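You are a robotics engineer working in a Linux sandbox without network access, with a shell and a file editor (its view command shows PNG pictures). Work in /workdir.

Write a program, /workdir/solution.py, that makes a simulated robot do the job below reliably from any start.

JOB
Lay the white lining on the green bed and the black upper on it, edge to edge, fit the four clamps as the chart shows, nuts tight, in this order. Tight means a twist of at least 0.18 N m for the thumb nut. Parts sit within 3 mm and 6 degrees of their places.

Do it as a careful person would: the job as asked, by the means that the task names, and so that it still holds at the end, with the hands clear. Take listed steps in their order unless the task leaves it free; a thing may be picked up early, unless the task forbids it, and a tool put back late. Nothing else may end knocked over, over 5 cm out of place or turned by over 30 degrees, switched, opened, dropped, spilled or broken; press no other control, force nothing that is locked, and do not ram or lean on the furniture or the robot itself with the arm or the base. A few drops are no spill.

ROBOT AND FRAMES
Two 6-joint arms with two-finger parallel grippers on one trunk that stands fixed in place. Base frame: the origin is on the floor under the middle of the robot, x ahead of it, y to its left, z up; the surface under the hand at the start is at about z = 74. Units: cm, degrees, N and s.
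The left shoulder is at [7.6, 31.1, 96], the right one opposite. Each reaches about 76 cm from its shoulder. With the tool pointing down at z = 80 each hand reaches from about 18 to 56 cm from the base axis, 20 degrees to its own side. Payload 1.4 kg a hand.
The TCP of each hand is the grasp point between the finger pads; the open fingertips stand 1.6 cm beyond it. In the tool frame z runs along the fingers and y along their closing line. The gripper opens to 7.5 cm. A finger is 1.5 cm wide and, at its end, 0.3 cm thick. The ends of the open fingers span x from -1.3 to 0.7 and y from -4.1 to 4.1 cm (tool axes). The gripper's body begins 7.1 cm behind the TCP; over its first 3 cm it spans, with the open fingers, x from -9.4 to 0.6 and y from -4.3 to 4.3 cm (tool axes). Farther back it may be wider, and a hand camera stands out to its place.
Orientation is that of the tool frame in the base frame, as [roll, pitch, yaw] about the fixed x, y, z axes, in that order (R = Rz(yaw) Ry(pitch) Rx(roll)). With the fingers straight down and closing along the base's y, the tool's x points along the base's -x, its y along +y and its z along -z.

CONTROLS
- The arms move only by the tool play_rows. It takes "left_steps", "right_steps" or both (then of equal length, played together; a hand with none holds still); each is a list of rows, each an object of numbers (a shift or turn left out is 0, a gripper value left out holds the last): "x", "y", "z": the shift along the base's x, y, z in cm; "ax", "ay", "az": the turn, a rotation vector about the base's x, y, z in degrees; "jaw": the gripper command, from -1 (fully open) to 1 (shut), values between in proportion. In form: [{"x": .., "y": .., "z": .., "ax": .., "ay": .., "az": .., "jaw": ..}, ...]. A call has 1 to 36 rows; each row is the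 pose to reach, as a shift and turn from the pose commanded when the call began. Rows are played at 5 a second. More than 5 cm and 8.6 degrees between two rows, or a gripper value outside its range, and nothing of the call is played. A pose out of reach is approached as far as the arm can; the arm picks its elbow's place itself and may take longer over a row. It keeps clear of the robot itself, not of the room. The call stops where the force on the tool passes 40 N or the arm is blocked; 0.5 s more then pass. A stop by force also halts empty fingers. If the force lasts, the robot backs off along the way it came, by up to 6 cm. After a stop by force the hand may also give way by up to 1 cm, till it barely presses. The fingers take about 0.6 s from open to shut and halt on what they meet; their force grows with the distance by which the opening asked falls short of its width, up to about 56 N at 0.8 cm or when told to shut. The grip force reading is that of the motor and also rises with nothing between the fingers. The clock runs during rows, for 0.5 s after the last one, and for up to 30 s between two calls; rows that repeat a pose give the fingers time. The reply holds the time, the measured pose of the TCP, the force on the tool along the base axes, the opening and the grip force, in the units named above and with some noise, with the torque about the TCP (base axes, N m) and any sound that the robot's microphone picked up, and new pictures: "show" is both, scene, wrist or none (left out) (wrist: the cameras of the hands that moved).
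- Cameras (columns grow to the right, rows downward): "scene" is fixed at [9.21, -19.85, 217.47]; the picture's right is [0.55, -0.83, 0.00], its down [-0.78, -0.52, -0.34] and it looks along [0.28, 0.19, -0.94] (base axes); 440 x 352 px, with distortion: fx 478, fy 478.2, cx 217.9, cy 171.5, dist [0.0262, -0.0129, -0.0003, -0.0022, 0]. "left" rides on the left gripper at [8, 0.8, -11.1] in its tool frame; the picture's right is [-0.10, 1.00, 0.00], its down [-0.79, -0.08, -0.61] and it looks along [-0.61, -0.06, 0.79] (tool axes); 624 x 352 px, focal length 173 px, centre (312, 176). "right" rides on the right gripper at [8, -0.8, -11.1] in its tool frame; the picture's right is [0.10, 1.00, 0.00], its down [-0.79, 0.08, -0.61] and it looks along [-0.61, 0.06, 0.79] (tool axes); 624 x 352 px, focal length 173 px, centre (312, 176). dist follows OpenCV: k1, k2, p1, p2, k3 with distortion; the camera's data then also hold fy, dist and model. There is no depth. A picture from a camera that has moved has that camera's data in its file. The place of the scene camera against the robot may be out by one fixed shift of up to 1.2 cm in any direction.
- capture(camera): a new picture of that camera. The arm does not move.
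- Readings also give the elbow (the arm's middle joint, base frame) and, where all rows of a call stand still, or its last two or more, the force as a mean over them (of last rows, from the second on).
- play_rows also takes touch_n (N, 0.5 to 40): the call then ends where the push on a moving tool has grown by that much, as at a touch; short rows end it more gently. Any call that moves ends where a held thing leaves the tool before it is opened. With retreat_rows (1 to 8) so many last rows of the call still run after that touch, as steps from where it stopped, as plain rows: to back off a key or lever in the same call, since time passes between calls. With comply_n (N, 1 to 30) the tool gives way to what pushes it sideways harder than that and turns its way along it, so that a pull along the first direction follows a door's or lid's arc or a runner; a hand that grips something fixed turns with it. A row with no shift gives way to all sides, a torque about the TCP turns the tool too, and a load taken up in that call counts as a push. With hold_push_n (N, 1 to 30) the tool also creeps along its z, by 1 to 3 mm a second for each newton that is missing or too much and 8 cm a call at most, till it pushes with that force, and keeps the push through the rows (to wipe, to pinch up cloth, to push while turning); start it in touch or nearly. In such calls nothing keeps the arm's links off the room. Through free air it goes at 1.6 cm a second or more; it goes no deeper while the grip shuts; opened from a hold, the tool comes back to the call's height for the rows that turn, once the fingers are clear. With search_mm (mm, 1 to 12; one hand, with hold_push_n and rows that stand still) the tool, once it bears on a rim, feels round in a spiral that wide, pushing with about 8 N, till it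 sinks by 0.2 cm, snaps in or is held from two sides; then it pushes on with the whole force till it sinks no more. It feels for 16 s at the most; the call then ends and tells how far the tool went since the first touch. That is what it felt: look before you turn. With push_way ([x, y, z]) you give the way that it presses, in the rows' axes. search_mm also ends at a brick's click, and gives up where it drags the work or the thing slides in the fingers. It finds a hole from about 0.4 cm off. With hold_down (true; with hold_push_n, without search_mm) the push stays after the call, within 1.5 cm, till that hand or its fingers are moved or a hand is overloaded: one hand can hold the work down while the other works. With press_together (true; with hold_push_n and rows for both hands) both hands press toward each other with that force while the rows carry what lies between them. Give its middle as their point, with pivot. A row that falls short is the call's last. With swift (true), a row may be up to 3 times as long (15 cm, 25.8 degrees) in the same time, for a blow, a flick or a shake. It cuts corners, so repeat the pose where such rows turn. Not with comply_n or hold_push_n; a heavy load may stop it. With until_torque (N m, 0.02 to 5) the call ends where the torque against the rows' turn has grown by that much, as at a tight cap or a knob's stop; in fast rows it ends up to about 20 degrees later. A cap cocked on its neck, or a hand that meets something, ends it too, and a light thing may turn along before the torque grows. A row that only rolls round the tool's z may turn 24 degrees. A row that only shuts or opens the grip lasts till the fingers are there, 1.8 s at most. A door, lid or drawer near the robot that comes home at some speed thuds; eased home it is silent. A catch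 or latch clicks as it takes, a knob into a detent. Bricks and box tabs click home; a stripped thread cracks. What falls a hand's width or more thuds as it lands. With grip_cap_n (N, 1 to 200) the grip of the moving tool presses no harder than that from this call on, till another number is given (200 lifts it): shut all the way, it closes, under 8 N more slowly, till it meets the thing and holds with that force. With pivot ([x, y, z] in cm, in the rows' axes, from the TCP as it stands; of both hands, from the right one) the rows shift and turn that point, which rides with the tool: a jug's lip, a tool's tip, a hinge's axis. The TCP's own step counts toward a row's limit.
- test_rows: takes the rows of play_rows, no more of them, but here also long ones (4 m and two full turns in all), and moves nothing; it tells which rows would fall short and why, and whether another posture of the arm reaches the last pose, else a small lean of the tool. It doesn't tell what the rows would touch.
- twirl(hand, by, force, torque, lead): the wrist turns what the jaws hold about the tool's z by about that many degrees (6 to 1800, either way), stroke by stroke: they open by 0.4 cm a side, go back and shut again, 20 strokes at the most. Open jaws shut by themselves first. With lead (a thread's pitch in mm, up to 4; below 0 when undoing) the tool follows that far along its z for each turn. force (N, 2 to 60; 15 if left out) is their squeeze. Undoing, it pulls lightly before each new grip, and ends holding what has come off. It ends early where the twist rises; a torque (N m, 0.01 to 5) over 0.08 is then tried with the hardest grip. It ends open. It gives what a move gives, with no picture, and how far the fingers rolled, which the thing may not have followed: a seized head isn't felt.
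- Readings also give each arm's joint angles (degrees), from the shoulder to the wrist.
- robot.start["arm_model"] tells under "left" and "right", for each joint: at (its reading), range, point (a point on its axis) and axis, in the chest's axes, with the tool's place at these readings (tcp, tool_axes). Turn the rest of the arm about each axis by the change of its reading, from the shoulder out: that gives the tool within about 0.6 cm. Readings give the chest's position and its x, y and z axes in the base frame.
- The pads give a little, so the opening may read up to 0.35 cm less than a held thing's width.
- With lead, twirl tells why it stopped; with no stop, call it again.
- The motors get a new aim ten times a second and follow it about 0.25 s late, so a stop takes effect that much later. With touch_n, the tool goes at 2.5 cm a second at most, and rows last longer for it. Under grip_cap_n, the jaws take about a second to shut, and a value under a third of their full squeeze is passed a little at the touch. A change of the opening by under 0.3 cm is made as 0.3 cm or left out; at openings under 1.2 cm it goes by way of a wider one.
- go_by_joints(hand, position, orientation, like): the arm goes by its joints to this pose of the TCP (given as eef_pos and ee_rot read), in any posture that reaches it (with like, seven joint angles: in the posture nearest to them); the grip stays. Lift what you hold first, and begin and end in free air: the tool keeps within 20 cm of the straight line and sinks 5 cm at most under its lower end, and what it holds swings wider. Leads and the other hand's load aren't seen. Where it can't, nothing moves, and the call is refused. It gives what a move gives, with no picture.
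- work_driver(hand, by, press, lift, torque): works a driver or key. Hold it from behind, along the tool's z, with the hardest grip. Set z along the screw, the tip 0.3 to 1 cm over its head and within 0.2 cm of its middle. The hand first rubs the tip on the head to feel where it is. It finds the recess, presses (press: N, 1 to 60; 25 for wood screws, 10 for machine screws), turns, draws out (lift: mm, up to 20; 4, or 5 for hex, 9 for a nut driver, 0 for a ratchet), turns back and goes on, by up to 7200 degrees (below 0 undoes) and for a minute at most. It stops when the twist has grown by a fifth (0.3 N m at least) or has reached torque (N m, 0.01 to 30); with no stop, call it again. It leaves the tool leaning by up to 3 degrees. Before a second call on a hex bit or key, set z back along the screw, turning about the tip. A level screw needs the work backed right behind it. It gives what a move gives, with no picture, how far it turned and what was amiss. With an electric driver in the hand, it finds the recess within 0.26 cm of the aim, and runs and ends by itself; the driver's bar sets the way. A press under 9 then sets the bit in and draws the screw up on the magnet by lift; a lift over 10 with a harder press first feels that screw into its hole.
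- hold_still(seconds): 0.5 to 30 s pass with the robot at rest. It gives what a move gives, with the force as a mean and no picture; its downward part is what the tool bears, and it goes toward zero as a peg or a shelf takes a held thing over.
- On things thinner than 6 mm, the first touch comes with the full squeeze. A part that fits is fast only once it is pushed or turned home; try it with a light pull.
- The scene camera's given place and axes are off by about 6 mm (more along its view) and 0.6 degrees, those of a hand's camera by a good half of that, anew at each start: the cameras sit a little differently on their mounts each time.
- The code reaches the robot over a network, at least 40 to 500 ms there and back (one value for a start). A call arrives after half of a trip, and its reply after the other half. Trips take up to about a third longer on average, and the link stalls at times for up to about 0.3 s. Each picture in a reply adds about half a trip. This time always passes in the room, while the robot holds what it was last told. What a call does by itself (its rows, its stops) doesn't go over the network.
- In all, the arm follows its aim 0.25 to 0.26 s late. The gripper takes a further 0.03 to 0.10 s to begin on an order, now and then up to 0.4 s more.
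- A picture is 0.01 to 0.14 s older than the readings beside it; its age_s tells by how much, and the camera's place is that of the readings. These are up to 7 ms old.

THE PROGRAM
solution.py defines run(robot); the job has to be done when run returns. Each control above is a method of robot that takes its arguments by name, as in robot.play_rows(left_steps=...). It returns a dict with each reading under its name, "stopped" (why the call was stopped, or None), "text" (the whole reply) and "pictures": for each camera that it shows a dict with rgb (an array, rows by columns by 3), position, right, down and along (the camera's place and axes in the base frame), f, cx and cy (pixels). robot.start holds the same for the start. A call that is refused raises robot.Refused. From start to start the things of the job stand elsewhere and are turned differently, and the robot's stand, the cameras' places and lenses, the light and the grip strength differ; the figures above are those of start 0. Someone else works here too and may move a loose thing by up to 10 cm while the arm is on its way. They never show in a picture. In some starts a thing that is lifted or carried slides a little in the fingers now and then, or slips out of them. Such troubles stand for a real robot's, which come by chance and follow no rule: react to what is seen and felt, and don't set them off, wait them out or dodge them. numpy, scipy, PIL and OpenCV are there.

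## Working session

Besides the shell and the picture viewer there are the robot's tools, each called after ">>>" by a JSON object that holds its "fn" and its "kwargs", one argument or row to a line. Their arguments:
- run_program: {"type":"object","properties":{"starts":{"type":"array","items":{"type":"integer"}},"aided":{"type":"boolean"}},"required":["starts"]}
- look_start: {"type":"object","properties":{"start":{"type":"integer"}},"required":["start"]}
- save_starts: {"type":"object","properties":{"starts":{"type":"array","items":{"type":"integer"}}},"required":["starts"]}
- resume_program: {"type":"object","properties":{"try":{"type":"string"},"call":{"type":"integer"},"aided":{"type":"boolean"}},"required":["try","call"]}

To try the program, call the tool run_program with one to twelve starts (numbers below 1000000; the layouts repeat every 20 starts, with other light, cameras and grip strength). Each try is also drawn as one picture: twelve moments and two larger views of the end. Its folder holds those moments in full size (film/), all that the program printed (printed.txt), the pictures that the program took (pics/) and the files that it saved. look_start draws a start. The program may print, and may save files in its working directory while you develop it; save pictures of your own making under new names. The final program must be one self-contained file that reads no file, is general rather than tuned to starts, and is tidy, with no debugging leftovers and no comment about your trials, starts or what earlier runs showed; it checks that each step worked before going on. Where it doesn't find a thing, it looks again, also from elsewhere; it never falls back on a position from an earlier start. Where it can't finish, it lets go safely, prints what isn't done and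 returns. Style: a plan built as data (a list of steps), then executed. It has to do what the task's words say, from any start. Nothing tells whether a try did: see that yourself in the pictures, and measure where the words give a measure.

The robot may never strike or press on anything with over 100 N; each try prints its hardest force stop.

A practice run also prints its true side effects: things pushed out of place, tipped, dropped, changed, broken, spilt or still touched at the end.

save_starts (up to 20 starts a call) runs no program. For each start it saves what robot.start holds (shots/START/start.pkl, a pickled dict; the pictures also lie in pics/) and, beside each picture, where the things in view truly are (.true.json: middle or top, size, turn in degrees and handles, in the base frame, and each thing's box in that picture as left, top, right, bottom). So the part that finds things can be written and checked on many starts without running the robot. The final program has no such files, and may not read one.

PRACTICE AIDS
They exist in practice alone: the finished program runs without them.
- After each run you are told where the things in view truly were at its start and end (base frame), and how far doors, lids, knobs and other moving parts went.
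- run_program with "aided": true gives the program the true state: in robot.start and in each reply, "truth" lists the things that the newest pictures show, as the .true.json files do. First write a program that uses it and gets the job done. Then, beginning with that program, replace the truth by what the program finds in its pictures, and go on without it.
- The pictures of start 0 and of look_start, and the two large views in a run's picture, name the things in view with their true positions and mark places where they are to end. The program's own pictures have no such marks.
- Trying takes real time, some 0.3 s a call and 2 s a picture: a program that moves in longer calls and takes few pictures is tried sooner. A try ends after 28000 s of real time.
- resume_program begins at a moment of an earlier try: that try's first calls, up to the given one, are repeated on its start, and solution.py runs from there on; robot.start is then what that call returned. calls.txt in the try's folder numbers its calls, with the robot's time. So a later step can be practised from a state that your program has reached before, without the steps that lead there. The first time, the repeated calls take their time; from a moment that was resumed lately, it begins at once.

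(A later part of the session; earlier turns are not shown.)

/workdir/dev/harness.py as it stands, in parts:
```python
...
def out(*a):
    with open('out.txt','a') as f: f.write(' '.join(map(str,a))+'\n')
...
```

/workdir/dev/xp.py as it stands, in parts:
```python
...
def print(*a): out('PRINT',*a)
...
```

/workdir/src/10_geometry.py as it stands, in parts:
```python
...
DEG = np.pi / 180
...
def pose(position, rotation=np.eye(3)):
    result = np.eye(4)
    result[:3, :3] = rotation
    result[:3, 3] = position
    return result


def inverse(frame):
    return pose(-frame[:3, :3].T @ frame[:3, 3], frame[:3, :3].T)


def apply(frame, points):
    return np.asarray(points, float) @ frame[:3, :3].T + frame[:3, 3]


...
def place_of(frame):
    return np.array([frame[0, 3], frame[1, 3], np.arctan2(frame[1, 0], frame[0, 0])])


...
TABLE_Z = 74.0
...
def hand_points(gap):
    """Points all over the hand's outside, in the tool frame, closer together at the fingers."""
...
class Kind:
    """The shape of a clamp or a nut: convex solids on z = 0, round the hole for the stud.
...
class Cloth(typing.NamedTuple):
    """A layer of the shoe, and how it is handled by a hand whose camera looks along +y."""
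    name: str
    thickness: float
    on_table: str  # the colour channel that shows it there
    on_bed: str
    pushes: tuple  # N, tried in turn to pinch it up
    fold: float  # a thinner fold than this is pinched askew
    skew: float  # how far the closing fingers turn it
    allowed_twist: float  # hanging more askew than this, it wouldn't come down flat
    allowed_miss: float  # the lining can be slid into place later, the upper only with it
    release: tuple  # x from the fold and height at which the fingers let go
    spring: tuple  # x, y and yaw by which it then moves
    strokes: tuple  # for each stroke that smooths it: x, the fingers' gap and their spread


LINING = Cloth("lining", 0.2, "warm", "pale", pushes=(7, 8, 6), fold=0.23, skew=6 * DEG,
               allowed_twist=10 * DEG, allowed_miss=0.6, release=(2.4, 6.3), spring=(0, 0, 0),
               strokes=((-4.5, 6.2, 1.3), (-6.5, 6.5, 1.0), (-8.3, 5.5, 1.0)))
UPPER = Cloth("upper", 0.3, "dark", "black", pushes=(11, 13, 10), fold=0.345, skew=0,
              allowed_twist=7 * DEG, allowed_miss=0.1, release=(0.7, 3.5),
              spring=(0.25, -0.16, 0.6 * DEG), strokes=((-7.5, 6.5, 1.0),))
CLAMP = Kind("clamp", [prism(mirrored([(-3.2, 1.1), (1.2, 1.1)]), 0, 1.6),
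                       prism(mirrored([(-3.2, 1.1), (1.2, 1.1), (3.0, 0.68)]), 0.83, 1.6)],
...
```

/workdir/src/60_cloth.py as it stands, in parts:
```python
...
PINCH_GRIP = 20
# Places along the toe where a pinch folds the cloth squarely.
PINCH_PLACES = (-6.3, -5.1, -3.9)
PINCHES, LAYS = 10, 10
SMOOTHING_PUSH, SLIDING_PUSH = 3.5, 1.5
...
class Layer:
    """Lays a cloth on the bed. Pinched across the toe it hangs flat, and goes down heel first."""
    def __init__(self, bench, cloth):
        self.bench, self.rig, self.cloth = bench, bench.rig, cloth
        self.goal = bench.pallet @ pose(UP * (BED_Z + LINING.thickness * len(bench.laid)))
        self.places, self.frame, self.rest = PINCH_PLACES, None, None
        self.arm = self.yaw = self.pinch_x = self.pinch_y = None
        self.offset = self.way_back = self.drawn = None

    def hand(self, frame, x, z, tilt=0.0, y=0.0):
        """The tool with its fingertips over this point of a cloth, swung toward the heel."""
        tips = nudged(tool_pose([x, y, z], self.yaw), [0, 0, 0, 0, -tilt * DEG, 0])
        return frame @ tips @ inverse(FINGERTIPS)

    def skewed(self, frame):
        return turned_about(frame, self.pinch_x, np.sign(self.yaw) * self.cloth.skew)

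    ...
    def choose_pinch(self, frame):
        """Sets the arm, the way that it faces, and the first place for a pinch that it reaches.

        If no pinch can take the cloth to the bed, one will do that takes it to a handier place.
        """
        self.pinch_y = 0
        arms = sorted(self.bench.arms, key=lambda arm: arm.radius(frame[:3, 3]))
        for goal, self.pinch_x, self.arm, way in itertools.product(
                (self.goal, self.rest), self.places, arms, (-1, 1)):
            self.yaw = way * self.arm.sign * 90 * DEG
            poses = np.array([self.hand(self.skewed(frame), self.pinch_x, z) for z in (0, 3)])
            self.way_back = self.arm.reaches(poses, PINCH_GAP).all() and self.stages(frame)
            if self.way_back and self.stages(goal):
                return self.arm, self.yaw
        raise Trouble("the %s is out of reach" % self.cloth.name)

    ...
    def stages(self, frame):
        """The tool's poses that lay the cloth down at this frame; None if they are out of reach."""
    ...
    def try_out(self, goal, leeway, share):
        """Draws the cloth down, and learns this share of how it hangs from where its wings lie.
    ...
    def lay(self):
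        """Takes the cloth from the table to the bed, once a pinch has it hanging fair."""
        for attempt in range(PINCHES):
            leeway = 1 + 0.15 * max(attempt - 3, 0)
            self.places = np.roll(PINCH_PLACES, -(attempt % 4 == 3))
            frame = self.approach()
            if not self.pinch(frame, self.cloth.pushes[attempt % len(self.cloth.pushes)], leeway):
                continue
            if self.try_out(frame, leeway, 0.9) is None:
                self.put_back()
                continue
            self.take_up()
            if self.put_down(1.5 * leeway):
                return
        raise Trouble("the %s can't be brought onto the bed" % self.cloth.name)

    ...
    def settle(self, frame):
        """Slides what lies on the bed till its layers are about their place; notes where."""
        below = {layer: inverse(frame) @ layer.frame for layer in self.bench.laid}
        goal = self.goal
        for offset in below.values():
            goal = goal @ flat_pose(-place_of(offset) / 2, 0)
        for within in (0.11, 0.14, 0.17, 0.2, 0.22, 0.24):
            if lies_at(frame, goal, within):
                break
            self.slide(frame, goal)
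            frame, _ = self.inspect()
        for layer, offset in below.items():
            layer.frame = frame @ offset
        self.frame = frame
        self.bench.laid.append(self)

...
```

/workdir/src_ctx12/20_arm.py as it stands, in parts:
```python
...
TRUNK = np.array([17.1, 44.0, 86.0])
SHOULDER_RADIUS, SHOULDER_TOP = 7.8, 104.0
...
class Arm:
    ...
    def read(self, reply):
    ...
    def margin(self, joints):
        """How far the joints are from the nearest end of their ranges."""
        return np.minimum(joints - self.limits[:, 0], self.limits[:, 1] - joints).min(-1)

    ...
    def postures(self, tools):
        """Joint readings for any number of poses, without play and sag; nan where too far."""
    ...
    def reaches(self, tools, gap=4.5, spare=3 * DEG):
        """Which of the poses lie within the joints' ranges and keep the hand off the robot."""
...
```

>>> {"fn": "run_program", "kwargs": {
  "starts": [141,142,143,144,146,148,151,152,155,159],
  "aided": true
}}

```text
start 141: the program ran to its end; ended at 396 s after 214 calls; force stops 0; side effects: none; picture: runs/077_start141/film.png
truly, at the start (base frame, cm): junior lining middle [30.2, 31.0, 74.1], its own corners [[38.5, 20.1, 74.1], [38.5, 41.9, 74.1], [20.4, 35.8, 74.1], [20.4, 26.2, 74.1]], 100% lying open; junior upper middle [30.2, -32.0, 74.2], its own corners [[38.5, -42.9, 74.2], [38.5, -21.1, 74.2], [20.4, -27.2, 74.2], [20.4, -36.8, 74.2]], 100% lying open; finger clamp middle [63.4, 26.4, 74.8], turned -21.0 degrees; finger clamp middle [52.5, 20.3, 74.8], turned 63.0 degrees; finger clamp middle [51.6, 8.1, 74.8], turned -14.0 degrees; finger clamp middle [45.0, 29.9, 74.8], turned -56.0 degrees; thumb nut middle [41.8, -21.4, 74.7], turned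 72.0 degrees; thumb nut middle [51.4, -5.8, 74.7], turned -49.0 degrees; thumb nut middle [43.7, -37.9, 74.7], turned 90.0 degrees; thumb nut middle [54.7, -39.3, 74.7], turned -81.0 degrees; chart middle [67.0, -1.8, 87.3], turned -92.0 degrees; left insole middle [29.4, -53.7, 75.2], turned -90.0 degrees
truly, at the end (base frame, cm): junior lining middle [33.7, -0.5, 75.2], its own corners [[41.8, -11.3, 75.2], [42.0, 10.4, 75.2], [24.1, 3.9, 75.2], [23.9, -5.1, 75.2]], 100% lying open; junior upper middle [33.6, -0.4, 75.5], its own corners [[41.8, -11.4, 75.5], [42.0, 10.4, 75.5], [23.9, 4.4, 75.4], [23.8, -5.0, 75.5]], 100% lying open; finger clamp middle [63.4, 26.4, 74.8], turned -21.0 degrees; finger clamp middle [52.5, 20.3, 74.8], turned 63.0 degrees; finger clamp middle [51.6, 8.1, 74.8], turned -14.0 degrees; finger clamp middle [45.0, 29.9, 74.8], turned -56.0 degrees; thumb nut middle [41.8, -21.4, 74.7], turned 72.0 degrees; thumb nut middle [51.4, -5.8, 74.7], turned -49.0 degrees; thumb nut middle [43.7, -37.9, 74.7], turned 90.0 degrees; thumb nut middle [54.7, -39.3, 74.7], turned -81.0 degrees; chart middle [67.0, -1.8, 87.3], turned -92.0 degrees

start 142: the program ran to its end; ended at 360 s after 174 calls; force stops 0; side effects: none; picture: runs/077_start142/film.png
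truly, at the start (base frame, cm): junior lining middle [40.2, 21.0, 74.1], its own corners [[48.5, 10.1, 74.1], [48.5, 31.9, 74.1], [30.4, 25.8, 74.1], [30.4, 16.2, 74.1]], 100% lying open; junior upper middle [40.2, -42.0, 74.2], its own corners [[48.5, -52.9, 74.2], [48.5, -31.1, 74.2], [30.4, -37.2, 74.2], [30.4, -46.8, 74.2]], 100% lying open; finger clamp middle [59.7, -0.6, 74.8], turned -104.0 degrees; finger clamp middle [53.9, 18.8, 74.8], turned 162.0 degrees; finger clamp middle [74.8, 23.6, 74.8], turned 68.0 degrees; finger clamp middle [58.4, 11.9, 74.8], turned 11.0 degrees; thumb nut middle [69.1, -46.5, 74.7], turned 69.0 degrees; thumb nut middle [55.6, -29.5, 74.7], turned -82.0 degrees; thumb nut middle [54.4, -52.5, 74.7], turned 59.0 degrees; thumb nut middle [59.7, -22.3, 74.7], turned -123.0 degrees
truly, at the end (base frame, cm): junior lining middle [43.5, -10.7, 75.2], its own corners [[51.8, -21.4, 75.2], [52.0, 0.0, 75.2], [33.9, -6.0, 75.2], [33.8, -15.5, 75.2]], 100% lying open; junior upper middle [43.7, -10.7, 75.5], its own corners [[51.7, -21.7, 75.5], [52.1, 0.0, 75.5], [34.0, -5.9, 75.4], [33.9, -15.3, 75.6]], 100% lying open; finger clamp middle [59.7, -0.6, 74.8], turned -104.0 degrees; finger clamp middle [53.9, 18.8, 74.8], turned 162.0 degrees; finger clamp middle [74.8, 23.6, 74.8], turned 68.0 degrees; finger clamp middle [58.4, 11.9, 74.8], turned 11.0 degrees; thumb nut middle [69.1, -46.5, 74.7], turned 69.0 degrees; thumb nut middle [55.6, -29.5, 74.7], turned -82.0 degrees; thumb nut middle [54.4, -52.5, 74.7], turned 59.0 degrees; thumb nut middle [59.7, -22.3, 74.7], turned -123.0 degrees; chart middle [75.2, -8.7, 87.3], turned -89.0 degrees

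start 143: the program ran to its end; ended at 319 s after 206 calls; force stops 0; side effects: none; picture: runs/077_start143/film.png
truly, at the start (base frame, cm): junior lining middle [40.2, 31.0, 74.1], its own corners [[48.5, 20.1, 74.1], [48.5, 41.9, 74.1], [30.4, 35.8, 74.1], [30.4, 26.2, 74.1]], 100% lying open; junior upper middle [40.2, -32.0, 74.2], its own corners [[48.5, -42.9, 74.2], [48.5, -21.1, 74.2], [30.4, -27.2, 74.2], [30.4, -36.8, 74.2]], 100% lying open; finger clamp middle [58.0, 8.2, 74.8], turned 61.0 degrees; finger clamp middle [52.8, 32.4, 74.8], turned 101.0 degrees; finger clamp middle [76.4, 34.4, 74.8], turned -61.0 degrees; finger clamp middle [62.8, 34.7, 74.8], turned -92.0 degrees; thumb nut middle [38.6, -46.8, 74.7], turned -60.0 degrees; thumb nut middle [58.1, -18.2, 74.7], turned -63.0 degrees; thumb nut middle [59.8, -31.9, 74.7], turned -108.0 degrees; thumb nut middle [54.5, -37.0, 74.7], turned 166.0 degrees
truly, at the end (base frame, cm): junior lining middle [43.6, -0.4, 75.2], its own corners [[51.8, -11.3, 75.2], [51.7, 10.8, 75.2], [33.9, 4.0, 75.2], [33.9, -5.0, 75.2]], 100% lying open; junior upper middle [43.6, -0.5, 75.5], its own corners [[52.0, -11.4, 75.5], [51.8, 10.6, 75.5], [33.8, 4.1, 75.4], [34.0, -5.2, 75.5]], 100% lying open; finger clamp middle [58.0, 8.2, 74.8], turned 61.0 degrees; finger clamp middle [52.8, 32.4, 74.8], turned 101.0 degrees; finger clamp middle [76.4, 34.4, 74.8], turned -61.0 degrees; finger clamp middle [62.8, 34.7, 74.8], turned -92.0 degrees; thumb nut middle [38.6, -46.8, 74.7], turned -60.0 degrees; thumb nut middle [58.1, -18.2, 74.7], turned -63.0 degrees; thumb nut middle [59.8, -31.9, 74.7], turned -108.0 degrees; thumb nut middle [54.5, -37.0, 74.7], turned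 166.0 degrees; chart middle [73.5, 6.0, 87.3], turned -85.0 degrees

start 144: the program ran to its end; ended at 434 s after 347 calls; force stops 0; side effects: none; picture: runs/077_start144/film.png
truly, at the start (base frame, cm): junior lining middle [30.2, 21.0, 74.1], its own corners [[38.5, 10.1, 74.1], [38.5, 31.9, 74.1], [20.4, 25.8, 74.1], [20.4, 16.2, 74.1]], 100% lying open; junior upper middle [30.2, -42.0, 74.2], its own corners [[38.5, -52.9, 74.2], [38.5, -31.1, 74.2], [20.4, -37.2, 74.2], [20.4, -46.8, 74.2]], 100% lying open; finger clamp middle [50.9, 13.8, 74.8], turned -56.0 degrees; finger clamp middle [46.2, 6.6, 74.8], turned -24.0 degrees; finger clamp middle [49.3, -0.3, 74.8], turned 155.0 degrees; finger clamp middle [52.3, 25.5, 74.8], turned -8.0 degrees; thumb nut middle [53.3, -43.4, 74.7], turned -58.0 degrees; thumb nut middle [42.9, -50.1, 74.7], turned 81.0 degrees; thumb nut middle [45.1, -32.4, 74.7], turned -63.0 degrees; thumb nut middle [44.7, -44.1, 74.7], turned 134.0 degrees; left insole middle [29.3, -63.7, 75.2], turned -90.0 degrees; left midsole middle [29.3, -73.5, 74.7], turned -90.0 degrees; side pad middle [44.5, -63.5, 74.4], turned -90.0 degrees; ball pad middle [44.5, -69.0, 74.4], turned -90.0 degrees; left outsole middle [29.3, -84.0, 74.5], turned -90.0 degrees; heel cushion middle [44.5, -75.0, 74.4], turned -90.0 degrees
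truly, at the end (base frame, cm): junior lining middle [33.7, -10.6, 75.2], its own corners [[42.1, -21.2, 75.2], [41.6, 0.6, 75.2], [24.0, -6.6, 75.2], [24.2, -15.6, 75.2]], 100% lying open; junior upper middle [33.6, -10.4, 75.5], its own corners [[41.9, -21.4, 75.5], [41.8, 0.6, 75.5], [23.9, -5.9, 75.3], [23.9, -15.1, 75.5]], 100% lying open; finger clamp middle [50.9, 13.8, 74.8], turned -56.0 degrees; finger clamp middle [46.2, 6.6, 74.8], turned -24.0 degrees; finger clamp middle [49.3, -0.3, 74.8], turned 155.0 degrees; finger clamp middle [52.3, 25.5, 74.8], turned -8.0 degrees; thumb nut middle [53.3, -43.4, 74.7], turned -58.0 degrees; thumb nut middle [42.9, -50.1, 74.7], turned 81.0 degrees; thumb nut middle [45.1, -32.4, 74.7], turned -63.0 degrees; thumb nut middle [44.7, -44.1, 74.7], turned 134.0 degrees; chart middle [65.0, -13.7, 87.3], turned -91.0 degrees

start 146: the program ran to its end; ended at 412 s after 239 calls; force stops 0; side effects: none; picture: runs/077_start146/film.png
truly, at the start (base frame, cm): junior lining middle [35.2, 31.0, 74.1], its own corners [[43.5, 20.1, 74.1], [43.5, 41.9, 74.1], [25.4, 35.8, 74.1], [25.4, 26.2, 74.1]], 100% lying open; junior upper middle [35.2, -32.0, 74.2], its own corners [[43.5, -42.9, 74.2], [43.5, -21.1, 74.2], [25.4, -27.2, 74.2], [25.4, -36.8, 74.2]], 100% lying open; finger clamp middle [54.3, 26.6, 74.8], turned 153.0 degrees; finger clamp middle [56.5, 4.0, 74.8], turned 73.0 degrees; finger clamp middle [48.0, 29.6, 74.8], turned -98.0 degrees; finger clamp middle [58.1, 13.3, 74.8], turned 94.0 degrees; thumb nut middle [62.1, -36.5, 74.7], turned -95.0 degrees; thumb nut middle [54.3, -10.9, 74.7], turned -20.0 degrees; thumb nut middle [58.5, -28.2, 74.7], turned 129.0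 degrees; thumb nut middle [53.5, -28.3, 74.7], turned -175.0 degrees; left insole middle [34.4, -53.6, 75.2], turned -90.0 degrees; insole rest middle [34.3, -53.7, 74.5], turned -90.0 degrees; left midsole middle [34.4, -63.4, 74.7], turned -90.0 degrees; side pad middle [49.5, -53.5, 74.4], turned -90.0 degrees; ball pad middle [49.5, -59.0, 74.4], turned -90.0 degrees; left outsole middle [34.4, -73.9, 74.5], turned -90.0 degrees
truly, at the end (base frame, cm): junior lining middle [38.6, -0.4, 75.2], its own corners [[46.8, -11.1, 75.2], [46.8, 10.6, 75.2], [28.9, 4.1, 75.2], [28.8, -5.1, 75.2]], 100% lying open; junior upper middle [38.6, -0.4, 75.5], its own corners [[46.9, -11.3, 75.5], [46.9, 10.5, 75.5], [28.8, 4.4, 75.4], [28.8, -5.1, 75.5]], 100% lying open; finger clamp middle [54.3, 26.6, 74.8], turned 153.0 degrees; finger clamp middle [56.5, 4.0, 74.8], turned 73.0 degrees; finger clamp middle [48.0, 29.6, 74.8], turned -98.0 degrees; finger clamp middle [58.1, 13.3, 74.8], turned 94.0 degrees; thumb nut middle [62.1, -36.5, 74.7], turned -95.0 degrees; thumb nut middle [54.3, -10.9, 74.7], turned -20.0 degrees; thumb nut middle [58.5, -28.2, 74.7], turned 129.0 degrees; thumb nut middle [53.5, -28.3, 74.7], turned -175.0 degrees; chart middle [72.6, -0.5, 87.3], turned -90.0 degrees

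start 148: the program ran to its end; ended at 391 s after 193 calls; force stops 0; side effects: none; picture: runs/077_start148/film.png
truly, at the start (base frame, cm): junior lining middle [30.2, 21.0, 74.1], its own corners [[38.5, 10.1, 74.1], [38.5, 31.9, 74.1], [20.4, 25.8, 74.1], [20.4, 16.2, 74.1]], 100% lying open; junior upper middle [30.2, -42.0, 74.2], its own corners [[38.5, -52.9, 74.2], [38.5, -31.1, 74.2], [20.4, -37.2, 74.2], [20.4, -46.8, 74.2]], 100% lying open; finger clamp middle [49.1, 12.5, 74.8], turned -64.0 degrees; finger clamp middle [41.6, 10.3, 74.8], turned -83.0 degrees; finger clamp middle [46.8, 24.3, 74.8], turned -72.0 degrees; finger clamp middle [52.4, 0.7, 74.8], turned 100.0 degrees; thumb nut middle [55.9, -41.1, 74.7], turned 1.0 degrees; thumb nut middle [45.5, -54.0, 74.7], turned -179.0 degrees; thumb nut middle [52.0, -28.5, 74.7], turned -19.0 degrees; thumb nut middle [49.3, -43.6, 74.7], turned 54.0 degrees; chart middle [66.7, -12.1, 87.3], turned -92.0 degrees
truly, at the end (base frame, cm): junior lining middle [33.3, -10.7, 75.2], its own corners [[41.5, -21.5, 75.2], [41.6, 0.1, 75.2], [23.6, -6.4, 75.2], [23.6, -15.5, 75.2]], 100% lying open; junior upper middle [33.9, -10.5, 75.5], its own corners [[42.0, -21.6, 75.5], [42.2, 0.3, 75.6], [24.2, -5.8, 75.5], [24.1, -14.9, 75.6]], 100% lying open; finger clamp middle [49.1, 12.5, 74.8], turned -64.0 degrees; finger clamp middle [41.6, 10.3, 74.8], turned -83.0 degrees; finger clamp middle [46.8, 24.3, 74.8], turned -72.0 degrees; finger clamp middle [52.4, 0.7, 74.8], turned 100.0 degrees; thumb nut middle [55.9, -41.1, 74.7], turned 1.0 degrees; thumb nut middle [45.5, -54.0, 74.7], turned -179.0 degrees; thumb nut middle [52.0, -28.5, 74.7], turned -19.0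 degrees; thumb nut middle [49.3, -43.6, 74.7], turned 54.0 degrees; chart middle [66.7, -12.1, 87.3], turned -92.0 degrees

start 151: the program ran to its end; ended at 269 s after 145 calls; force stops 0; side effects: none; picture: runs/077_start151/film.png
truly, at the start (base frame, cm): junior lining middle [30.2, 21.0, 74.1], its own corners [[38.5, 10.1, 74.1], [38.5, 31.9, 74.1], [20.4, 25.8, 74.1], [20.4, 16.2, 74.1]], 100% lying open; junior upper middle [30.2, -42.0, 74.2], its own corners [[38.5, -52.9, 74.2], [38.5, -31.1, 74.2], [20.4, -37.2, 74.2], [20.4, -46.8, 74.2]], 100% lying open; finger clamp middle [46.5, 25.4, 74.8], turned -145.0 degrees; finger clamp middle [42.3, 17.3, 74.8], turned -80.0 degrees; finger clamp middle [49.7, -3.5, 74.8], turned -23.0 degrees; finger clamp middle [49.2, -24.7, 74.8], turned 28.0 degrees; thumb nut middle [48.4, -44.4, 74.7], turned -97.0 degrees; thumb nut middle [51.9, -12.2, 74.7], turned -108.0 degrees; thumb nut middle [48.7, -49.4, 74.7], turned -66.0 degrees; thumb nut middle [46.9, -36.8, 74.7], turned 70.0 degrees; left insole middle [29.3, -63.7, 75.2], turned -90.0 degrees; insole rest middle [29.3, -63.7, 74.5], turned -90.0 degrees; chart middle [66.6, -7.7, 87.3], turned -93.0 degrees
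truly, at the end (base frame, cm): junior lining middle [33.7, -10.7, 75.2], its own corners [[42.1, -21.3, 75.2], [42.0, 0.2, 75.2], [24.0, -6.1, 75.2], [24.0, -15.5, 75.2]], 100% lying open; junior upper middle [33.7, -10.5, 75.5], its own corners [[42.0, -21.5, 75.5], [41.9, 0.4, 75.5], [23.9, -5.9, 75.4], [23.9, -15.2, 75.5]], 100% lying open; finger clamp middle [46.5, 25.4, 74.8], turned -145.0 degrees; finger clamp middle [42.3, 17.3, 74.8], turned -80.0 degrees; finger clamp middle [49.7, -3.5, 74.8], turned -23.0 degrees; finger clamp middle [49.2, -24.7, 74.8], turned 28.0 degrees; thumb nut middle [48.4, -44.4, 74.7], turned -97.0 degrees; thumb nut middle [51.9, -12.2, 74.7], turned -108.0 degrees; thumb nut middle [48.7, -49.4, 74.7], turned -66.0 degrees; thumb nut middle [46.9, -36.8, 74.7], turned 70.0 degrees; chart middle [66.6, -7.7, 87.3], turned -93.0 degrees

start 152: the program ran to its end; ended at 300 s after 135 calls; force stops 0; side effects: none; picture: runs/077_start152/film.png
truly, at the start (base frame, cm): junior lining middle [30.2, 26.0, 74.1], its own corners [[38.5, 15.1, 74.1], [38.5, 36.9, 74.1], [20.4, 30.8, 74.1], [20.4, 21.2, 74.1]], 100% lying open; junior upper middle [30.2, -37.0, 74.2], its own corners [[38.5, -47.9, 74.2], [38.5, -26.1, 74.2], [20.4, -32.2, 74.2], [20.4, -41.8, 74.2]], 100% lying open; finger clamp middle [58.2, 22.9, 74.8], turned 99.0 degrees; finger clamp middle [48.1, 22.4, 74.8], turned -51.0 degrees; finger clamp middle [51.4, -2.0, 74.8], turned 18.0 degrees; finger clamp middle [51.1, 13.8, 74.8], turned 107.0 degrees; thumb nut middle [57.6, -35.2, 74.7], turned 177.0 degrees; thumb nut middle [63.3, -37.7, 74.7], turned -78.0 degrees; thumb nut middle [48.7, -14.8, 74.7], turned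 -149.0 degrees; thumb nut middle [49.4, -27.3, 74.7], turned -122.0 degrees; left insole middle [29.3, -58.7, 75.2], turned -90.0 degrees; left midsole middle [29.3, -68.5, 74.7], turned -90.0 degrees; side pad middle [44.5, -58.5, 74.4], turned -90.0 degrees; ball pad middle [44.5, -64.0, 74.4], turned -90.0 degrees; heel cushion middle [44.5, -70.0, 74.4], turned -90.0 degrees; left outsole middle [29.3, -79.0, 74.5], turned -90.0 degrees
truly, at the end (base frame, cm): junior lining middle [33.7, -5.6, 75.2], its own corners [[41.8, -16.6, 75.2], [41.9, 5.5, 75.2], [24.1, -1.2, 75.2], [24.0, -10.1, 75.2]], 100% lying open; junior upper middle [33.6, -5.5, 75.5], its own corners [[41.8, -16.5, 75.5], [41.9, 5.4, 75.5], [23.9, -0.8, 75.4], [23.9, -10.0, 75.5]], 100% lying open; finger clamp middle [58.2, 22.9, 74.8], turned 99.0 degrees; finger clamp middle [48.1, 22.4, 74.8], turned -51.0 degrees; finger clamp middle [51.4, -2.0, 74.8], turned 18.0 degrees; finger clamp middle [51.1, 13.8, 74.8], turned 107.0 degrees; thumb nut middle [57.6, -35.2, 74.7], turned 177.0 degrees; thumb nut middle [63.3, -37.7, 74.7], turned -78.0 degrees; thumb nut middle [48.7, -14.8, 74.7], turned -149.0 degrees; thumb nut middle [49.4, -27.3, 74.7], turned -122.0 degrees; chart middle [67.3, -6.6, 87.3], turned -92.0 degrees

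start 155: the program ran to its end; ended at 245 s after 126 calls; force stops 0; side effects: none; picture: runs/077_start155/film.png
truly, at the start (base frame, cm): junior lining middle [35.2, 31.0, 74.1], its own corners [[43.5, 20.1, 74.1], [43.5, 41.9, 74.1], [25.4, 35.8, 74.1], [25.4, 26.2, 74.1]], 100% lying open; junior upper middle [35.2, -32.0, 74.2], its own corners [[43.5, -42.9, 74.2], [43.5, -21.1, 74.2], [25.4, -27.2, 74.2], [25.4, -36.8, 74.2]], 100% lying open; finger clamp middle [48.5, 31.7, 74.8], turned -148.0 degrees; finger clamp middle [52.0, 18.6, 74.8], turned 140.0 degrees; finger clamp middle [62.0, 25.2, 74.8], turned 8.0 degrees; finger clamp middle [53.9, 10.3, 74.8], turned -13.0 degrees; thumb nut middle [52.9, -16.5, 74.7], turned 58.0 degrees; thumb nut middle [42.6, -46.0, 74.7], turned 82.0 degrees; thumb nut middle [47.3, -23.1, 74.7], turned 167.0 degrees; thumb nut middle [54.1, -23.9, 74.7], turned 121.0 degrees
truly, at the end (base frame, cm): junior lining middle [38.7, -0.5, 75.2], its own corners [[46.9, -11.3, 75.2], [47.0, 10.4, 75.2], [29.0, 4.0, 75.2], [28.9, -5.2, 75.2]], 100% lying open; junior upper middle [38.6, -0.5, 75.5], its own corners [[46.8, -11.5, 75.4], [47.0, 10.3, 75.5], [28.9, 4.4, 75.4], [28.8, -5.1, 75.5]], 100% lying open; finger clamp middle [48.5, 31.7, 74.8], turned -148.0 degrees; finger clamp middle [52.0, 18.6, 74.8], turned 140.0 degrees; finger clamp middle [62.0, 25.2, 74.8], turned 8.0 degrees; finger clamp middle [53.9, 10.3, 74.8], turned -13.0 degrees; thumb nut middle [52.9, -16.5, 74.7], turned 58.0 degrees; thumb nut middle [42.6, -46.0, 74.7], turned 82.0 degrees; thumb nut middle [47.3, -23.1, 74.7], turned 167.0 degrees; thumb nut middle [54.1, -23.9, 74.7], turned 121.0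 degrees; chart middle [71.2, -2.1, 87.3], turned -87.0 degrees

start 159: the program ran to its end; ended at 295 s after 133 calls; force stops 0; side effects: none; picture: runs/077_start159/film.png
truly, at the start (base frame, cm): junior lining middle [30.2, 36.0, 74.1], its own corners [[38.5, 25.1, 74.1], [38.5, 46.9, 74.1], [20.4, 40.8, 74.1], [20.4, 31.2, 74.1]], 100% lying open; junior upper middle [30.2, -27.0, 74.2], its own corners [[38.5, -37.9, 74.2], [38.5, -16.1, 74.2], [20.4, -22.2, 74.2], [20.4, -31.8, 74.2]], 100% lying open; finger clamp middle [43.6, 27.4, 74.8], turned -140.0 degrees; finger clamp middle [66.9, 32.6, 74.8], turned 85.0 degrees; finger clamp middle [53.2, 32.0, 74.8], turned 73.0 degrees; finger clamp middle [49.8, 16.8, 74.8], turned -128.0 degrees; thumb nut middle [53.4, -37.0, 74.7], turned -170.0 degrees; thumb nut middle [50.0, -4.0, 74.7], turned -149.0 degrees; thumb nut middle [43.2, -23.2, 74.7], turned 151.0 degrees; thumb nut middle [49.3, -18.6, 74.7], turned -90.0 degrees; chart middle [66.0, 1.7, 87.3], turned -85.0 degrees; left insole middle [29.4, -48.7, 75.2], turned -90.0 degrees; insole rest middle [29.3, -48.7, 74.5], turned -90.0 degrees; side pad middle [44.5, -48.5, 74.4], turned -90.0 degrees
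truly, at the end (base frame, cm): junior lining middle [33.7, 4.5, 75.2], its own corners [[41.8, -6.2, 75.2], [42.2, 15.2, 75.2], [24.2, 9.0, 75.2], [23.9, -0.2, 75.2]], 100% lying open; junior upper middle [33.7, 4.5, 75.5], its own corners [[41.9, -6.6, 75.5], [42.1, 15.3, 75.5], [24.0, 9.2, 75.4], [23.9, -0.1, 75.5]], 100% lying open; finger clamp middle [43.6, 27.4, 74.8], turned -140.0 degrees; finger clamp middle [66.9, 32.6, 74.8], turned 85.0 degrees; finger clamp middle [53.2, 32.0, 74.8], turned 73.0 degrees; finger clamp middle [49.8, 16.8, 74.8], turned -128.0 degrees; thumb nut middle [53.4, -37.0, 74.7], turned -170.0 degrees; thumb nut middle [50.0, -4.0, 74.7], turned -149.0 degrees; thumb nut middle [43.2, -23.2, 74.7], turned 151.0 degrees; thumb nut middle [49.3, -18.6, 74.7], turned -90.0 degrees; left insole middle [29.4, -48.7, 75.2], turned -90.0 degrees; insole rest middle [29.3, -48.7, 74.5], turned -90.0 degrees; left midsole middle [29.4, -58.5, 74.7], turned -90.0 degrees; side pad middle [44.5, -48.5, 74.4], turned -90.0 degrees; ball pad middle [44.5, -54.0, 74.4], turned -90.0 degrees; heel cushion middle [44.5, -60.0, 74.4], turned -90.0 degrees
```

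```bash
cd /workdir; cat > dev/cs.sh <<'E'
#!/bin/bash
for d in /workdir/runs/$1*; do echo -n "${d##*start} "; grep "^K \|PRINT\|Trouble:\|Error" $d/out.txt | sed 's/^K //' | grep -v '^\\n' | sed 's/^\(.\)-pinch/\n \1/; s/ \[c.*//; s/^T([^)]*) /T/; s/^B([^)]*) t[^ ]* s[^ !]*$/B/; s/SMOOTH/sm/; s/ b0.00//; s/^@[0-9]* t[0-9]* w[0-9]* L\[\([^ ]*\).*U\[\([^ ]*\).*/L\1 U\2/' | tr '\n' ' ' | sed 's/\b0\././g; s/  */ /g; s/x-6.3 //g'; echo; done
E
chmod +x dev/cs.sh; dev/cs.sh 077
```

```text
141  ll x-5.1 p7 g0.27 Tt-2 s0.8 B B B LAID I(.45 .59 -2.3) b0.06 sm I(.36 -.45 2.5) SLIDE I(-.32 -.01 -.9) SLIDE I(.04 -.19 3.0) SLIDE I(-.08 .04 -.7) Lc-.1,.1 Uoff] ur p11 g0.36 Tt0 s0.4 B B B B B LAID I(-.19 .04 -.5) b0.02 sm I(-.20 .13 -1.3) SLIDE I(-.09 .01 .3) Lc0.0,-.0 Uc-.1,.1 
142  ll p7 g0.26 Tt-5 s1.2 B B LAID I(.44 .71 -2.3) b0.06 sm I(.46 1.18 -3.6) SLIDE I(.07 .07 -.4) Lc0.0,.1 Uoff] ur p11 g0.36 Tt5 s0.8 B B B LAID I(.24 .02 -.1) sm I(.20 .00 -.9) SLIDE I(.11 .12 -1.4) SLIDE I(-.02 -.16 -1.1) Lc-.2,-.2 Uc0.0,-.2 
143  ll p7 g0.26 Tt-7 s1.2 B LAID I(.05 .61 -1.1) sm I(-.08 -.70 5.1) SLIDE I(-.17 -.45 3.9) SLIDE I(-.10 -.23 2.3) SLIDE I(-.04 .03 .8) Lc-.1,.1 Uoff] ur p11 g0.36 Tt3 s0.8 B B LAID I(-.03 -.04 .8) sm I(-.04 -.02 .9) Lc-.1,.1 Uc-.1,-.0 
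144  ll x-5.1 p7 g0.27 Tt-2 s0.8 B LAID I(.55 .38 -1.5) b0.03 sm I(.34 1.10 -4.0) SLIDE I(.10 -.17 1.5) SLIDE I(-.09 -.25 3.0) SLIDE I(-.14 .19 -2.5) SLIDE I(-.14 .21 -2.9) SLIDE I(-.25 .30 -3.0) SLIDE I(-.04 .14 -.7) Lc-.1,-.0 Uoff] ur p11 g0.35 Tt6 s-.0 B B B B LAID I(-.08 .32 -1.0) b0.03 sm I(-.05 .28 -1.1) SLIDE I(-.04 -.01 .9) Lc0.0,-.1 Uc-.1,.1 
146  ll p7 g0.27 Tt-4 s1.6 B B LAID I(.24 .33 -3.5) b0.08 sm I(.04 -.75 1.7) SLIDE I(-.01 -.19 .7) SLIDE I(-.18 .08 -.0) SLIDE I(-.10 .02 .7) Lc-.1,.1 Uoff] ur p11 g0.35 Tt2 s0.8 B B B B LAID I(-.11 .01 .9) sm I(-.16 .12 .5) SLIDE I(-.15 .05 .5) Lc-.1,.1 Uc-.1,.1 
148  ll p7 g0.25 Tt-6 s1.6 Bnone BACK OFFBED ll p8 g0.25 Tt-2 s1.6 B B B LAID I(-.24 .03 .4) b0.21 sm I(-.34 -.01 -.3) b0.05 SLIDE I(.00 -.04 .1) Lc0.0,-.1 Uoff] ur x-5.1 p11 g0.36 Tt2 s-.0 B LAID I(.62 .04 -.8) b0.02 sm I(.64 .11 -1.0) SLIDE I(.20 .05 -1.1) PRINT The lining may be more than 3 mm from its place. Lc-.4,-.2 Uc0.2,-.0 
151  ll x-5.1 p7 g0.27 Tt-3 s0.8 B LAID I(.23 .58 -1.3) b0.08 sm I(.12 .81 -2.5) SLIDE I(.00 .04 -.9) Lc0.0,-.0 Uoff] ur p11 g0.36 Tt5 s-.0 B B B B LAID I(-.11 .23 -1.4) b0.03 sm I(-.06 .25 -1.4) SLIDE I(-.04 -.00 -.1) Lc0.0,-.2 Uc0.0,-.0 
152  ll x-5.1 p7 g0.26 Tt-10 s1.2 B B B LAID I(.24 .20 -3.5) b0.10 sm I(.07 .96 -5.9) b0.05 SLIDE I(-.04 -.01 -.2) b0.06 Lc0.0,-.1 Uoff] ur p11 g0.36 Tt4 s0.4 B B B LAID I(-.06 -.04 .0) sm I(-.07 -.03 .1) Lc0.0,-.1 Uc-.1,-.0 
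155  ll p7 g0.27 Tt-4 s1.2 B B LAID I(.09 .36 -3.6) b0.05 sm I(-.09 -.82 .8) SLIDE I(-.05 .00 .2) Lc-.1,-.0 Uoff] ur p11 g0.35 Tt3 s0.4 B B LAID I(-.12 .00 .3) sm I(-.09 -.01 -.3) Lc0.0,-.0 Uc-.1,-.0 
159  ll x-5.1 p7 g0.26 Tt-4 s0.8 B B B B LAID I(.29 .47 -2.5) b0.06 sm I(.19 -.78 3.3) SLIDE I(-.04 -.08 .2) Lc-.1,-.0 Uoff] ur p11 g0.38 Tt3 s0.4 B B B B LAID I(.02 .02 -.9) sm I(.02 -.11 -.5) Lc0.0,-.0 Uc0.0,-.0 
```

```bash
cd /workdir && cat > dev/reach148.py <<'E'
import sys;sys.path.insert(0,'/workdir/dev')
from lib import *
import glob
class Upk(pickle.Unpickler):
    def persistent_load(s,k): return None if k=='ROBOT' else eval(k)
    def find_class(s,m,n): return globals()[n] if n in globals() and 'numpy' not in m else super().find_class(m,n)
def load(run,k=1):
    f=sorted(glob.glob('/workdir/runs/%s/snap*.pkl'%run),key=lambda f:int(f.split('snap')[1][:-4]))[k]
    return Upk(open(f,'rb')).load()['bench']
if __name__=='__main__':
  for run in ('077_start148','077_start144','077_start151','077_start152','077_start141','077_start159'):
    b=load(run);print(run,place_of(b.pallet))
    for cloth,side in ((UPPER,-1),(LINING,1)):
      L=Layer(b,cloth);s=''
      for dx in (0,0.5,1,1.5):
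        frame=b.pallet@pose([-3.5+dx,side*31.5,TABLE_Z]);s+=' | +%.1f'%dx
        for arm in b.arms:
          for way in (-1,1):
            L.arm=arm;L.yaw=way*arm.sign*90*DEG;L.pinch_y=0;L.pinch_x=-6.3
            poses=np.array([L.hand(L.skewed(frame),-6.3,z) for z in (0,3)])
            r=arm.reaches(poses,4).all(),L.stages(frame) is not None,L.stages(L.goal) is not None
            if arm.sign==side or r[0]: s+=' %s%+d:%d%d%d'%(arm.side[0],way,*r)
      print('  ',cloth.name,s)
E
python3 dev/reach148.py
```

```text
077_start148 [31.89 -8.97 -0.01]
   upper  | +0.0 r-1:011 r+1:110 | +0.5 r-1:011 r+1:110 | +1.0 r-1:111 r+1:110 | +1.5 r-1:111 r+1:110
   lining  | +0.0 l-1:111 l+1:110 | +0.5 l-1:111 l+1:110 | +1.0 l-1:111 l+1:110 | +1.5 l-1:111 l+1:110
077_start144 [ 32.41 -11.05   0.02]
   upper  | +0.0 r-1:111 r+1:110 | +0.5 r-1:111 r+1:110 | +1.0 r-1:111 r+1:110 | +1.5 r-1:111 r+1:110
   lining  | +0.0 l-1:011 l+1:010 | +0.5 l-1:111 l+1:110 | +1.0 l-1:111 l+1:110 | +1.5 l-1:111 l+1:110
077_start151 [ 31.97 -11.14   0.01]
   upper  | +0.0 r-1:111 r+1:110 | +0.5 r-1:111 r+1:110 | +1.0 r-1:111 r+1:110 | +1.5 r-1:111 r+1:110
   lining  | +0.0 l-1:011 l+1:010 | +0.5 l-1:111 l+1:110 | +1.0 l-1:111 l+1:110 | +1.5 l-1:111 l+1:110
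077_start152 [31.07 -5.7  -0.06]
   upper  | +0.0 r-1:111 r+1:110 | +0.5 r-1:111 r+1:110 | +1.0 r-1:111 r+1:110 | +1.5 r-1:111 r+1:110
   lining  | +0.0 l-1:011 l+1:110 | +0.5 l-1:011 l+1:110 | +1.0 l-1:111 l+1:110 | +1.5 l-1:111 l+1:110
077_start141 [34.3  -1.87  0.02]
   upper  | +0.0 r-1:111 r+1:110 | +0.5 r-1:111 r+1:110 | +1.0 r-1:111 r+1:110 | +1.5 r-1:111 r+1:110
   lining  | +0.0 l-1:011 l+1:010 | +0.5 l-1:111 l+1:010 | +1.0 l-1:111 l+1:110 | +1.5 l-1:111 l+1:110
077_start159 [32.6   4.69 -0.02]
   upper  | +0.0 r-1:111 r+1:110 | +0.5 r-1:111 r+1:110 | +1.0 r-1:111 r+1:110 | +1.5 r-1:111 r+1:110
   lining  | +0.0 l-1:011 l+1:110 | +0.5 l-1:111 l+1:110 | +1.0 l-1:111 l+1:110 | +1.5 l-1:111 l+1:110
```

```bash
cd /workdir && cat > dev/reach2.py <<'E'
import sys;sys.path.insert(0,'/workdir/dev')
from reach148 import *
for run,cloth,side in (('077_start148',UPPER,-1),('077_start144',LINING,1),('077_start152',LINING,1),('077_start141',LINING,1),('077_start159',LINING,1),('077_start151',UPPER,-1),('077_start159',UPPER,-1)):
    b=load(run);L=Layer(b,cloth);frame=b.pallet@pose([-3.5,side*31.5,TABLE_Z]);arm=b.rig.arms['left' if side>0 else 'right']
    L.arm=arm;L.yaw=-arm.sign*90*DEG
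    poses=np.array([L.hand(L.skewed(frame),-6.3,z) for z in (0,3)])
    print(run,cloth.name,(arm.postures(poses)/DEG).round()[0],arm.margin(arm.postures(poses))/DEG,[int(arm.reaches(poses,4,s*DEG).all()) for s in (3,2,1,0)])
    for p in poses:
        h=apply(inverse(arm.base)@p,hand_points(4));m=(np.abs(h)-TRUNK).max(1);r=np.linalg.norm((h-arm.points[0])[:,:2],axis=1)
        print('    trunk',m.min().round(2),h[m.argmin()],'shoulder',r[h[:,2]<SHOULDER_TOP].min().round(2))
E
python3 dev/reach2.py; sed -n 1,21p src/20_arm.py; grep -n "def hand_points" -B12 -A12 src/10_geometry.py; grep -h "robot itself\|clear of\|out of reach" runs/0[6-7]*/out.txt | cut -c1-250 | sed 's/[0-9.-]\+/N/g' | sort | uniq -c | sort -rn | head -5
```

```text
# ---------------------------------------------------------------- arms

JOINTS = [0, 1, 3, 4, 5, 6]
FRICTION_LAG = np.array([0.22, 0.92, 0.50, 0.48, 0.48, 0.38]) * DEG
LAG_SCATTER = 0.18 * DEG
JOINT_STIFFNESS = np.array([8000.0] * 3 + [1000.0] * 3)
SHOULDER_STIFFNESS = 5000.0
TRUNK = np.array([17.1, 44.0, 86.0])
SHOULDER_RADIUS, SHOULDER_TOP = 7.8, 104.0
# Errors of an arm: joint zeros, place and turn of its base and of its camera, play, sag.
ZERO, BASE, MOUNT, PLAY, SAG = (slice(0, 6), slice(6, 12), slice(12, 18), slice(18, 24),
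                                slice(24, 27))
ERROR_SPREAD = np.r_[np.array([2.0, 0.8, 0.8, 3.0, 3.0, 3.0]) * DEG,
                     [3.5, 3.5, 1.2], np.array([0.7, 0.7, 4.0]) * DEG,
                     [0.3] * 3, [0.35 * DEG] * 3, [0.08 * DEG] * 6, [0.3 * DEG] * 3]
USUAL_ERRORS = np.r_[np.zeros(18), np.array([-0.12, -0.04, 0, -0.03, -0.08, -0.03]) * DEG,
                     np.zeros(3)]


158-         for x, y, yaw in ((-8.75, 8.0, 52.2), (3.1, 11.3, 79.0)) for side in (1, -1)]
159-PIN_BEHIND_STUD = 2.2
160-BRACKETS = mirrored([(-1.2, 17.5), (1.6, 17.5)])
161-
162-# One finger's silhouette as its camera sees it: x and z in the tool frame, y from the pad.
163-FINGER = np.array([(-4.656, 0.202, -3.255), (-0.580, -0.020, 1.370), (0.565, 0.056, 1.689),
164-                   (0.703, 0.265, 1.543), (0.717, 0.736, -1.177), (0.735, 2.396, -5.205)])
165-TIP = 1.6
166-FINGERTIPS = pose([0.3, 0, TIP])
167-FULL_GAP = 7.5
168-
169-
170:def hand_points(gap):
171-    """Points all over the hand's outside, in the tool frame, closer together at the fingers."""
172-    finger = np.array([(0.7, 2.7, -5.4), (0.7, 0.75, -1.2), (0.7, 0.3, 1.65), (-0.6, 0.3, 1.5),
173-                       (-4.7, 1.3, -3.3), (-9.6, 2.7, -5.4)]) + [0, gap / 2, 0]
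174-    edges = [np.linspace(*finger[k:k + 2], count) for k, count in enumerate((2, 4, 3, 7, 3))]
175-    body = [(-9.4, 4.6, -7), (0.6, 4.6, -7), (-9, 4.6, -12), (-12.5, 4, -15.5), (-12.5, 4, -22),
176-            (10.3, 1.8, -12.3), (8.8, 1.8, -10.8), (9.6, 0, -11.5), (5, 2, -9)]
177-    half = np.vstack(edges + [body])
178-    return np.vstack([half, half * [1, -1, 1]])
179-
180-
181-class Kind:
182-    """The shape of a clamp or a nut: convex solids on z = 0, round the hole for the stud.
     16    ! N play_rows None ["left hand out of reach, approached as far as the arm can: row N (row N: the arm would meet the robot's body; short by N cm and N degrees)"]
      1 <run_path>NTrouble: the lining is out of reach
      1     raise Trouble("the %s is out of reach" % selfNclothNname)Traceback (most recent call last):
  File "/workdir/dev/reach2.py", line 6, in <module>
    poses=np.array([L.hand(L.skewed(frame),-6.3,z) for z in (0,3)])
                           ~~~~~~~~^^^^^^^
  File "<string>", line 1540, in skewed
  File "<string>", line 1509, in turned_about
TypeError: bad operand type for unary -: 'NoneType'
```

```bash
cd /workdir && sed -i 's/L.arm=arm;L.yaw=-arm.sign\*90\*DEG/&;L.pinch_x=-6.3/' dev/reach2.py && python3 dev/reach2.py; grep -l "would meet the robot" runs/0[6-7]*/out.txt | tr '\n' ' '; grep -h -B1 -A1 "would meet the robot" runs/07[4-7]*/out.txt | cut -c1-260 | head -9
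```

```text
077_start148 upper [ -26.    9.  157.   13.   88. -116.] [2.25 2.31] [0, 1, 1, 1]
    trunk -0.03 [ 17.07 -42.9   81.21] shoulder 11.44
    trunk -0.0 [ 17.1  -42.89  84.21] shoulder 11.47
077_start144 lining [ 38.  14. 150.  16.  86. -56.] [25.17 27.04] [0, 0, 0, 0]
    trunk 0.2 [17.3  12.19 80.85] shoulder 14.39
    trunk 0.26 [17.36 12.19 83.85] shoulder 14.44
077_start152 lining [ 32.   9. 157.  12.  91. -71.] [18.49 20.71] [0, 0, 0, 0]
    trunk -1.39 [15.71 15.52 81.23] shoulder 11.8
    trunk -1.35 [15.75 15.55 84.23] shoulder 11.84
077_start141 lining [ 12.   4. 163.  11.  86. -81.] [12.46 15.08] [0, 0, 0, 0]
    trunk -1.44 [15.66 22.12 81.21] shoulder 10.82
    trunk -1.39 [15.71 22.13 84.21] shoulder 10.87
077_start159 lining [  -3.    6.  161.   13.   91. -100.] [14.09 16.55] [0, 0, 0, 0]
    trunk -0.3 [16.8  26.18 81.16] shoulder 11.46
    trunk -0.26 [16.84 26.19 84.16] shoulder 11.49
077_start151 upper [ -24.   12.  153.   16.   89. -115.] [3.06 3.14] [1, 1, 1, 1]
    trunk 1.42 [ 18.52 -42.68  80.76] shoulder 12.75
    trunk 1.46 [ 18.56 -42.67  83.76] shoulder 12.79
077_start159 upper [ 24.  10. 155.  15.  88. -65.] [19.67 21.85] [1, 1, 1, 1]
    trunk 0.85 [ 17.95 -27.72  81.06] shoulder 12.14
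    trunk 0.89 [ 17.99 -27.72  84.06] shoulder 12.18
runs/062_start19/out.txt runs/064_start4/out.txt runs/068_start105/out.txt runs/068_start111/out.txt runs/076_start139/out.txt 12 t42 w46 look l [-7.62 31.24 81.66] yaw -90.3 tilt [-0.53  0.39] F [ 3.  -2.1  0. ] M [0.02 0.14 0.06] gap 4.01 0.0 | cam moved [0. 0. 0.] [0. 0. 0.] UNUSED
   ! 13 play_rows None ["left hand out of reach, approached as far as the arm can: row 3 (row 3: the arm would meet the robot's body; short by 0.9 cm and 0.0 degrees)"]
   ! 14 play_rows None ["left hand out of reach, approached as far as the arm can: row 4 (row 4: the arm would meet the robot's body; short by 0.0 cm and 0.0 degrees)"]
14 t46 w50 push l [-10.14  31.11  75.94] yaw -95.6 tilt [ 0.08 -0.06] F [ 0.18 -0.25  4.93] M [0.04 0.09 0.02] gap 4.01 0.1 {'hold': 7, 'hold_push_n': 8} aim below -0.05
--
45 t112 w138 look l [-8.36 32.34 81.59] yaw -90.7 tilt [-0.64  0.26] F [ 3.8 -1.5 -0.1] M [0.01 0.08 0.07] gap 3.88 0.1 | cam moved [0. 0. 0.] [0. 0. 0.] UNUSED
   ! 46 play_rows None ["left hand out of reach, approached as far as the arm can: row 2 (row 2: the arm would meet the robot's body; short by 0.5 cm and 1.0 degrees)"]
47 t116 w141 push l [-10.15  32.57  76.28] yaw -95.7 tilt [-0.26  0.05] F [ 0.36 -1.72  5.22] M [0.03 0.09 0.02] gap 3.88 0.0 {'hold': 7, 'hold_push_n': 8} aim below 0.65
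--
```

```bash
cd /workdir && python3 - <<'E'
def sub(f,a,b,n=1):
    s=open(f).read();assert s.count(a)>=1,(f,a);assert n!=1 or s.count(a)==1,(f,a,s.count(a));open(f,'w').write(s.replace(a,b))
f='src/10_geometry.py'
sub(f,"""    pushes: tuple  # N, tried in turn to pinch it up
""","""    places: tuple  # x of the pinches from which it can be laid
    pushes: tuple  # N, tried in turn to pinch it up
""")
s=open(f).read()
a=s.index('LINING = Cloth(');b=s.index('CLAMP = Kind(')
s=s[:a]+'''# Places along the toe where a pinch folds a cloth squarely.
PINCH_PLACES = (-6.3, -5.1, -3.9)
LINING = Cloth("lining", 0.2, "warm", "pale", PINCH_PLACES[:2], pushes=(7, 8, 6), fold=0.23,
               skew=6 * DEG, allowed_twist=10 * DEG, allowed_miss=0.6, release=(2.4, 6.3),
               spring=(0, 0, 0), strokes=((-4.5, 6.2, 1.3), (-6.5, 6.5, 1.0), (-8.3, 5.5, 1.0)))
UPPER = Cloth("upper", 0.3, "dark", "black", PINCH_PLACES[:1], pushes=(11, 13, 10), fold=0.335,
              skew=0, allowed_twist=7 * DEG, allowed_miss=0.1, release=(0.7, 3.5),
              spring=(0.21, -0.16, 0.6 * DEG), strokes=((-7.5, 6.5, 1.0),))
'''+s[b:]
open(f,'w').write(s)
f='src/60_cloth.py'
sub(f,"""# Places along the toe where a pinch folds the cloth squarely.
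PINCH_PLACES = (-6.3, -5.1, -3.9)
PINCHES, LAYS = 10, 10""","""PINCH_SHIFTS = (0, 0, -0.2, 0.15)
PINCHES, LAYS = 10, 10""")
sub(f,"""        self.places, self.frame, self.rest = PINCH_PLACES, None, None
        self.arm = self.yaw = self.pinch_x = self.pinch_y = None
""","""        self.frame = self.rest = self.target = None
        self.arm = self.yaw = self.pinch_x = self.pinch_y = None
        self.shift = 0.0
""")
sub(f,"""        for goal, self.pinch_x, self.arm, way in itertools.product(
                (self.goal, self.rest), self.places, arms, (-1, 1)):
            self.yaw = way * self.arm.sign * 90 * DEG
""","""        choices = [(self.goal, x) for x in self.cloth.places]
        choices += [(self.rest, x) for x in PINCH_PLACES]
        for (self.target, x), self.arm, way in itertools.product(choices, arms, (-1, 1)):
            self.pinch_x, self.yaw = x + self.shift, way * self.arm.sign * 90 * DEG
""")
sub(f,"if self.way_back and self.stages(goal):","if self.way_back and self.stages(self.target):")
sub(f,"            self.places = np.roll(PINCH_PLACES, -(attempt % 4 == 3))\n","            self.shift = PINCH_SHIFTS[attempt % len(PINCH_SHIFTS)]\n")
sub(f,"            if self.try_out(frame, leeway, 0.9) is None:","            if self.try_out(frame, leeway, 0.9) is None or self.target is self.rest:")
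sub(f,"for within in (0.11, 0.14, 0.17, 0.2, 0.22, 0.24):","for within in (0.11, 0.11, 0.12, 0.13, 0.15, 0.17, 0.2, 0.22, 0.24):")
E
for d in runs/077*; do awk '/^K u-pinch/{u=1} u' $d/out.txt | grep -B1 -A3 "^K LAID" | grep "^K [BI]" | sed 's/ \[c\([^ ]*\).*/ c\1/; s/^K //; s/ t.* s[^ ]*//' | tr '\n' ' '; grep -m1 "^K @" $d/out.txt | cut -d' ' -f5; done;  grep -B3 -m1 "^K @" runs/077*/out.txt | grep "K I" | sed 's/.*K //; s/ b0.*//' | tr '\n' ' '
```

```text
L[c-0.1,0.1
L[c0.0,0.1
L[c-0.1,0.1
L[c-0.1,-0.0
L[c-0.1,0.1
L[c0.0,-0.1
L[c0.0,-0.0
L[c0.0,-0.1
L[c-0.1,-0.0
L[c-0.1,-0.0
I(-0.08 0.04 -0.7) I(0.07 0.07 -0.4) I(-0.04 0.03 0.8) I(-0.04 0.14 -0.7) I(-0.10 0.02 0.7) I(0.00 -0.04 0.1) I(0.00 0.04 -0.9) I(-0.04 -0.01 -0.2) I(-0.05 0.00 0.2) I(-0.04 -0.08 0.2) 
```

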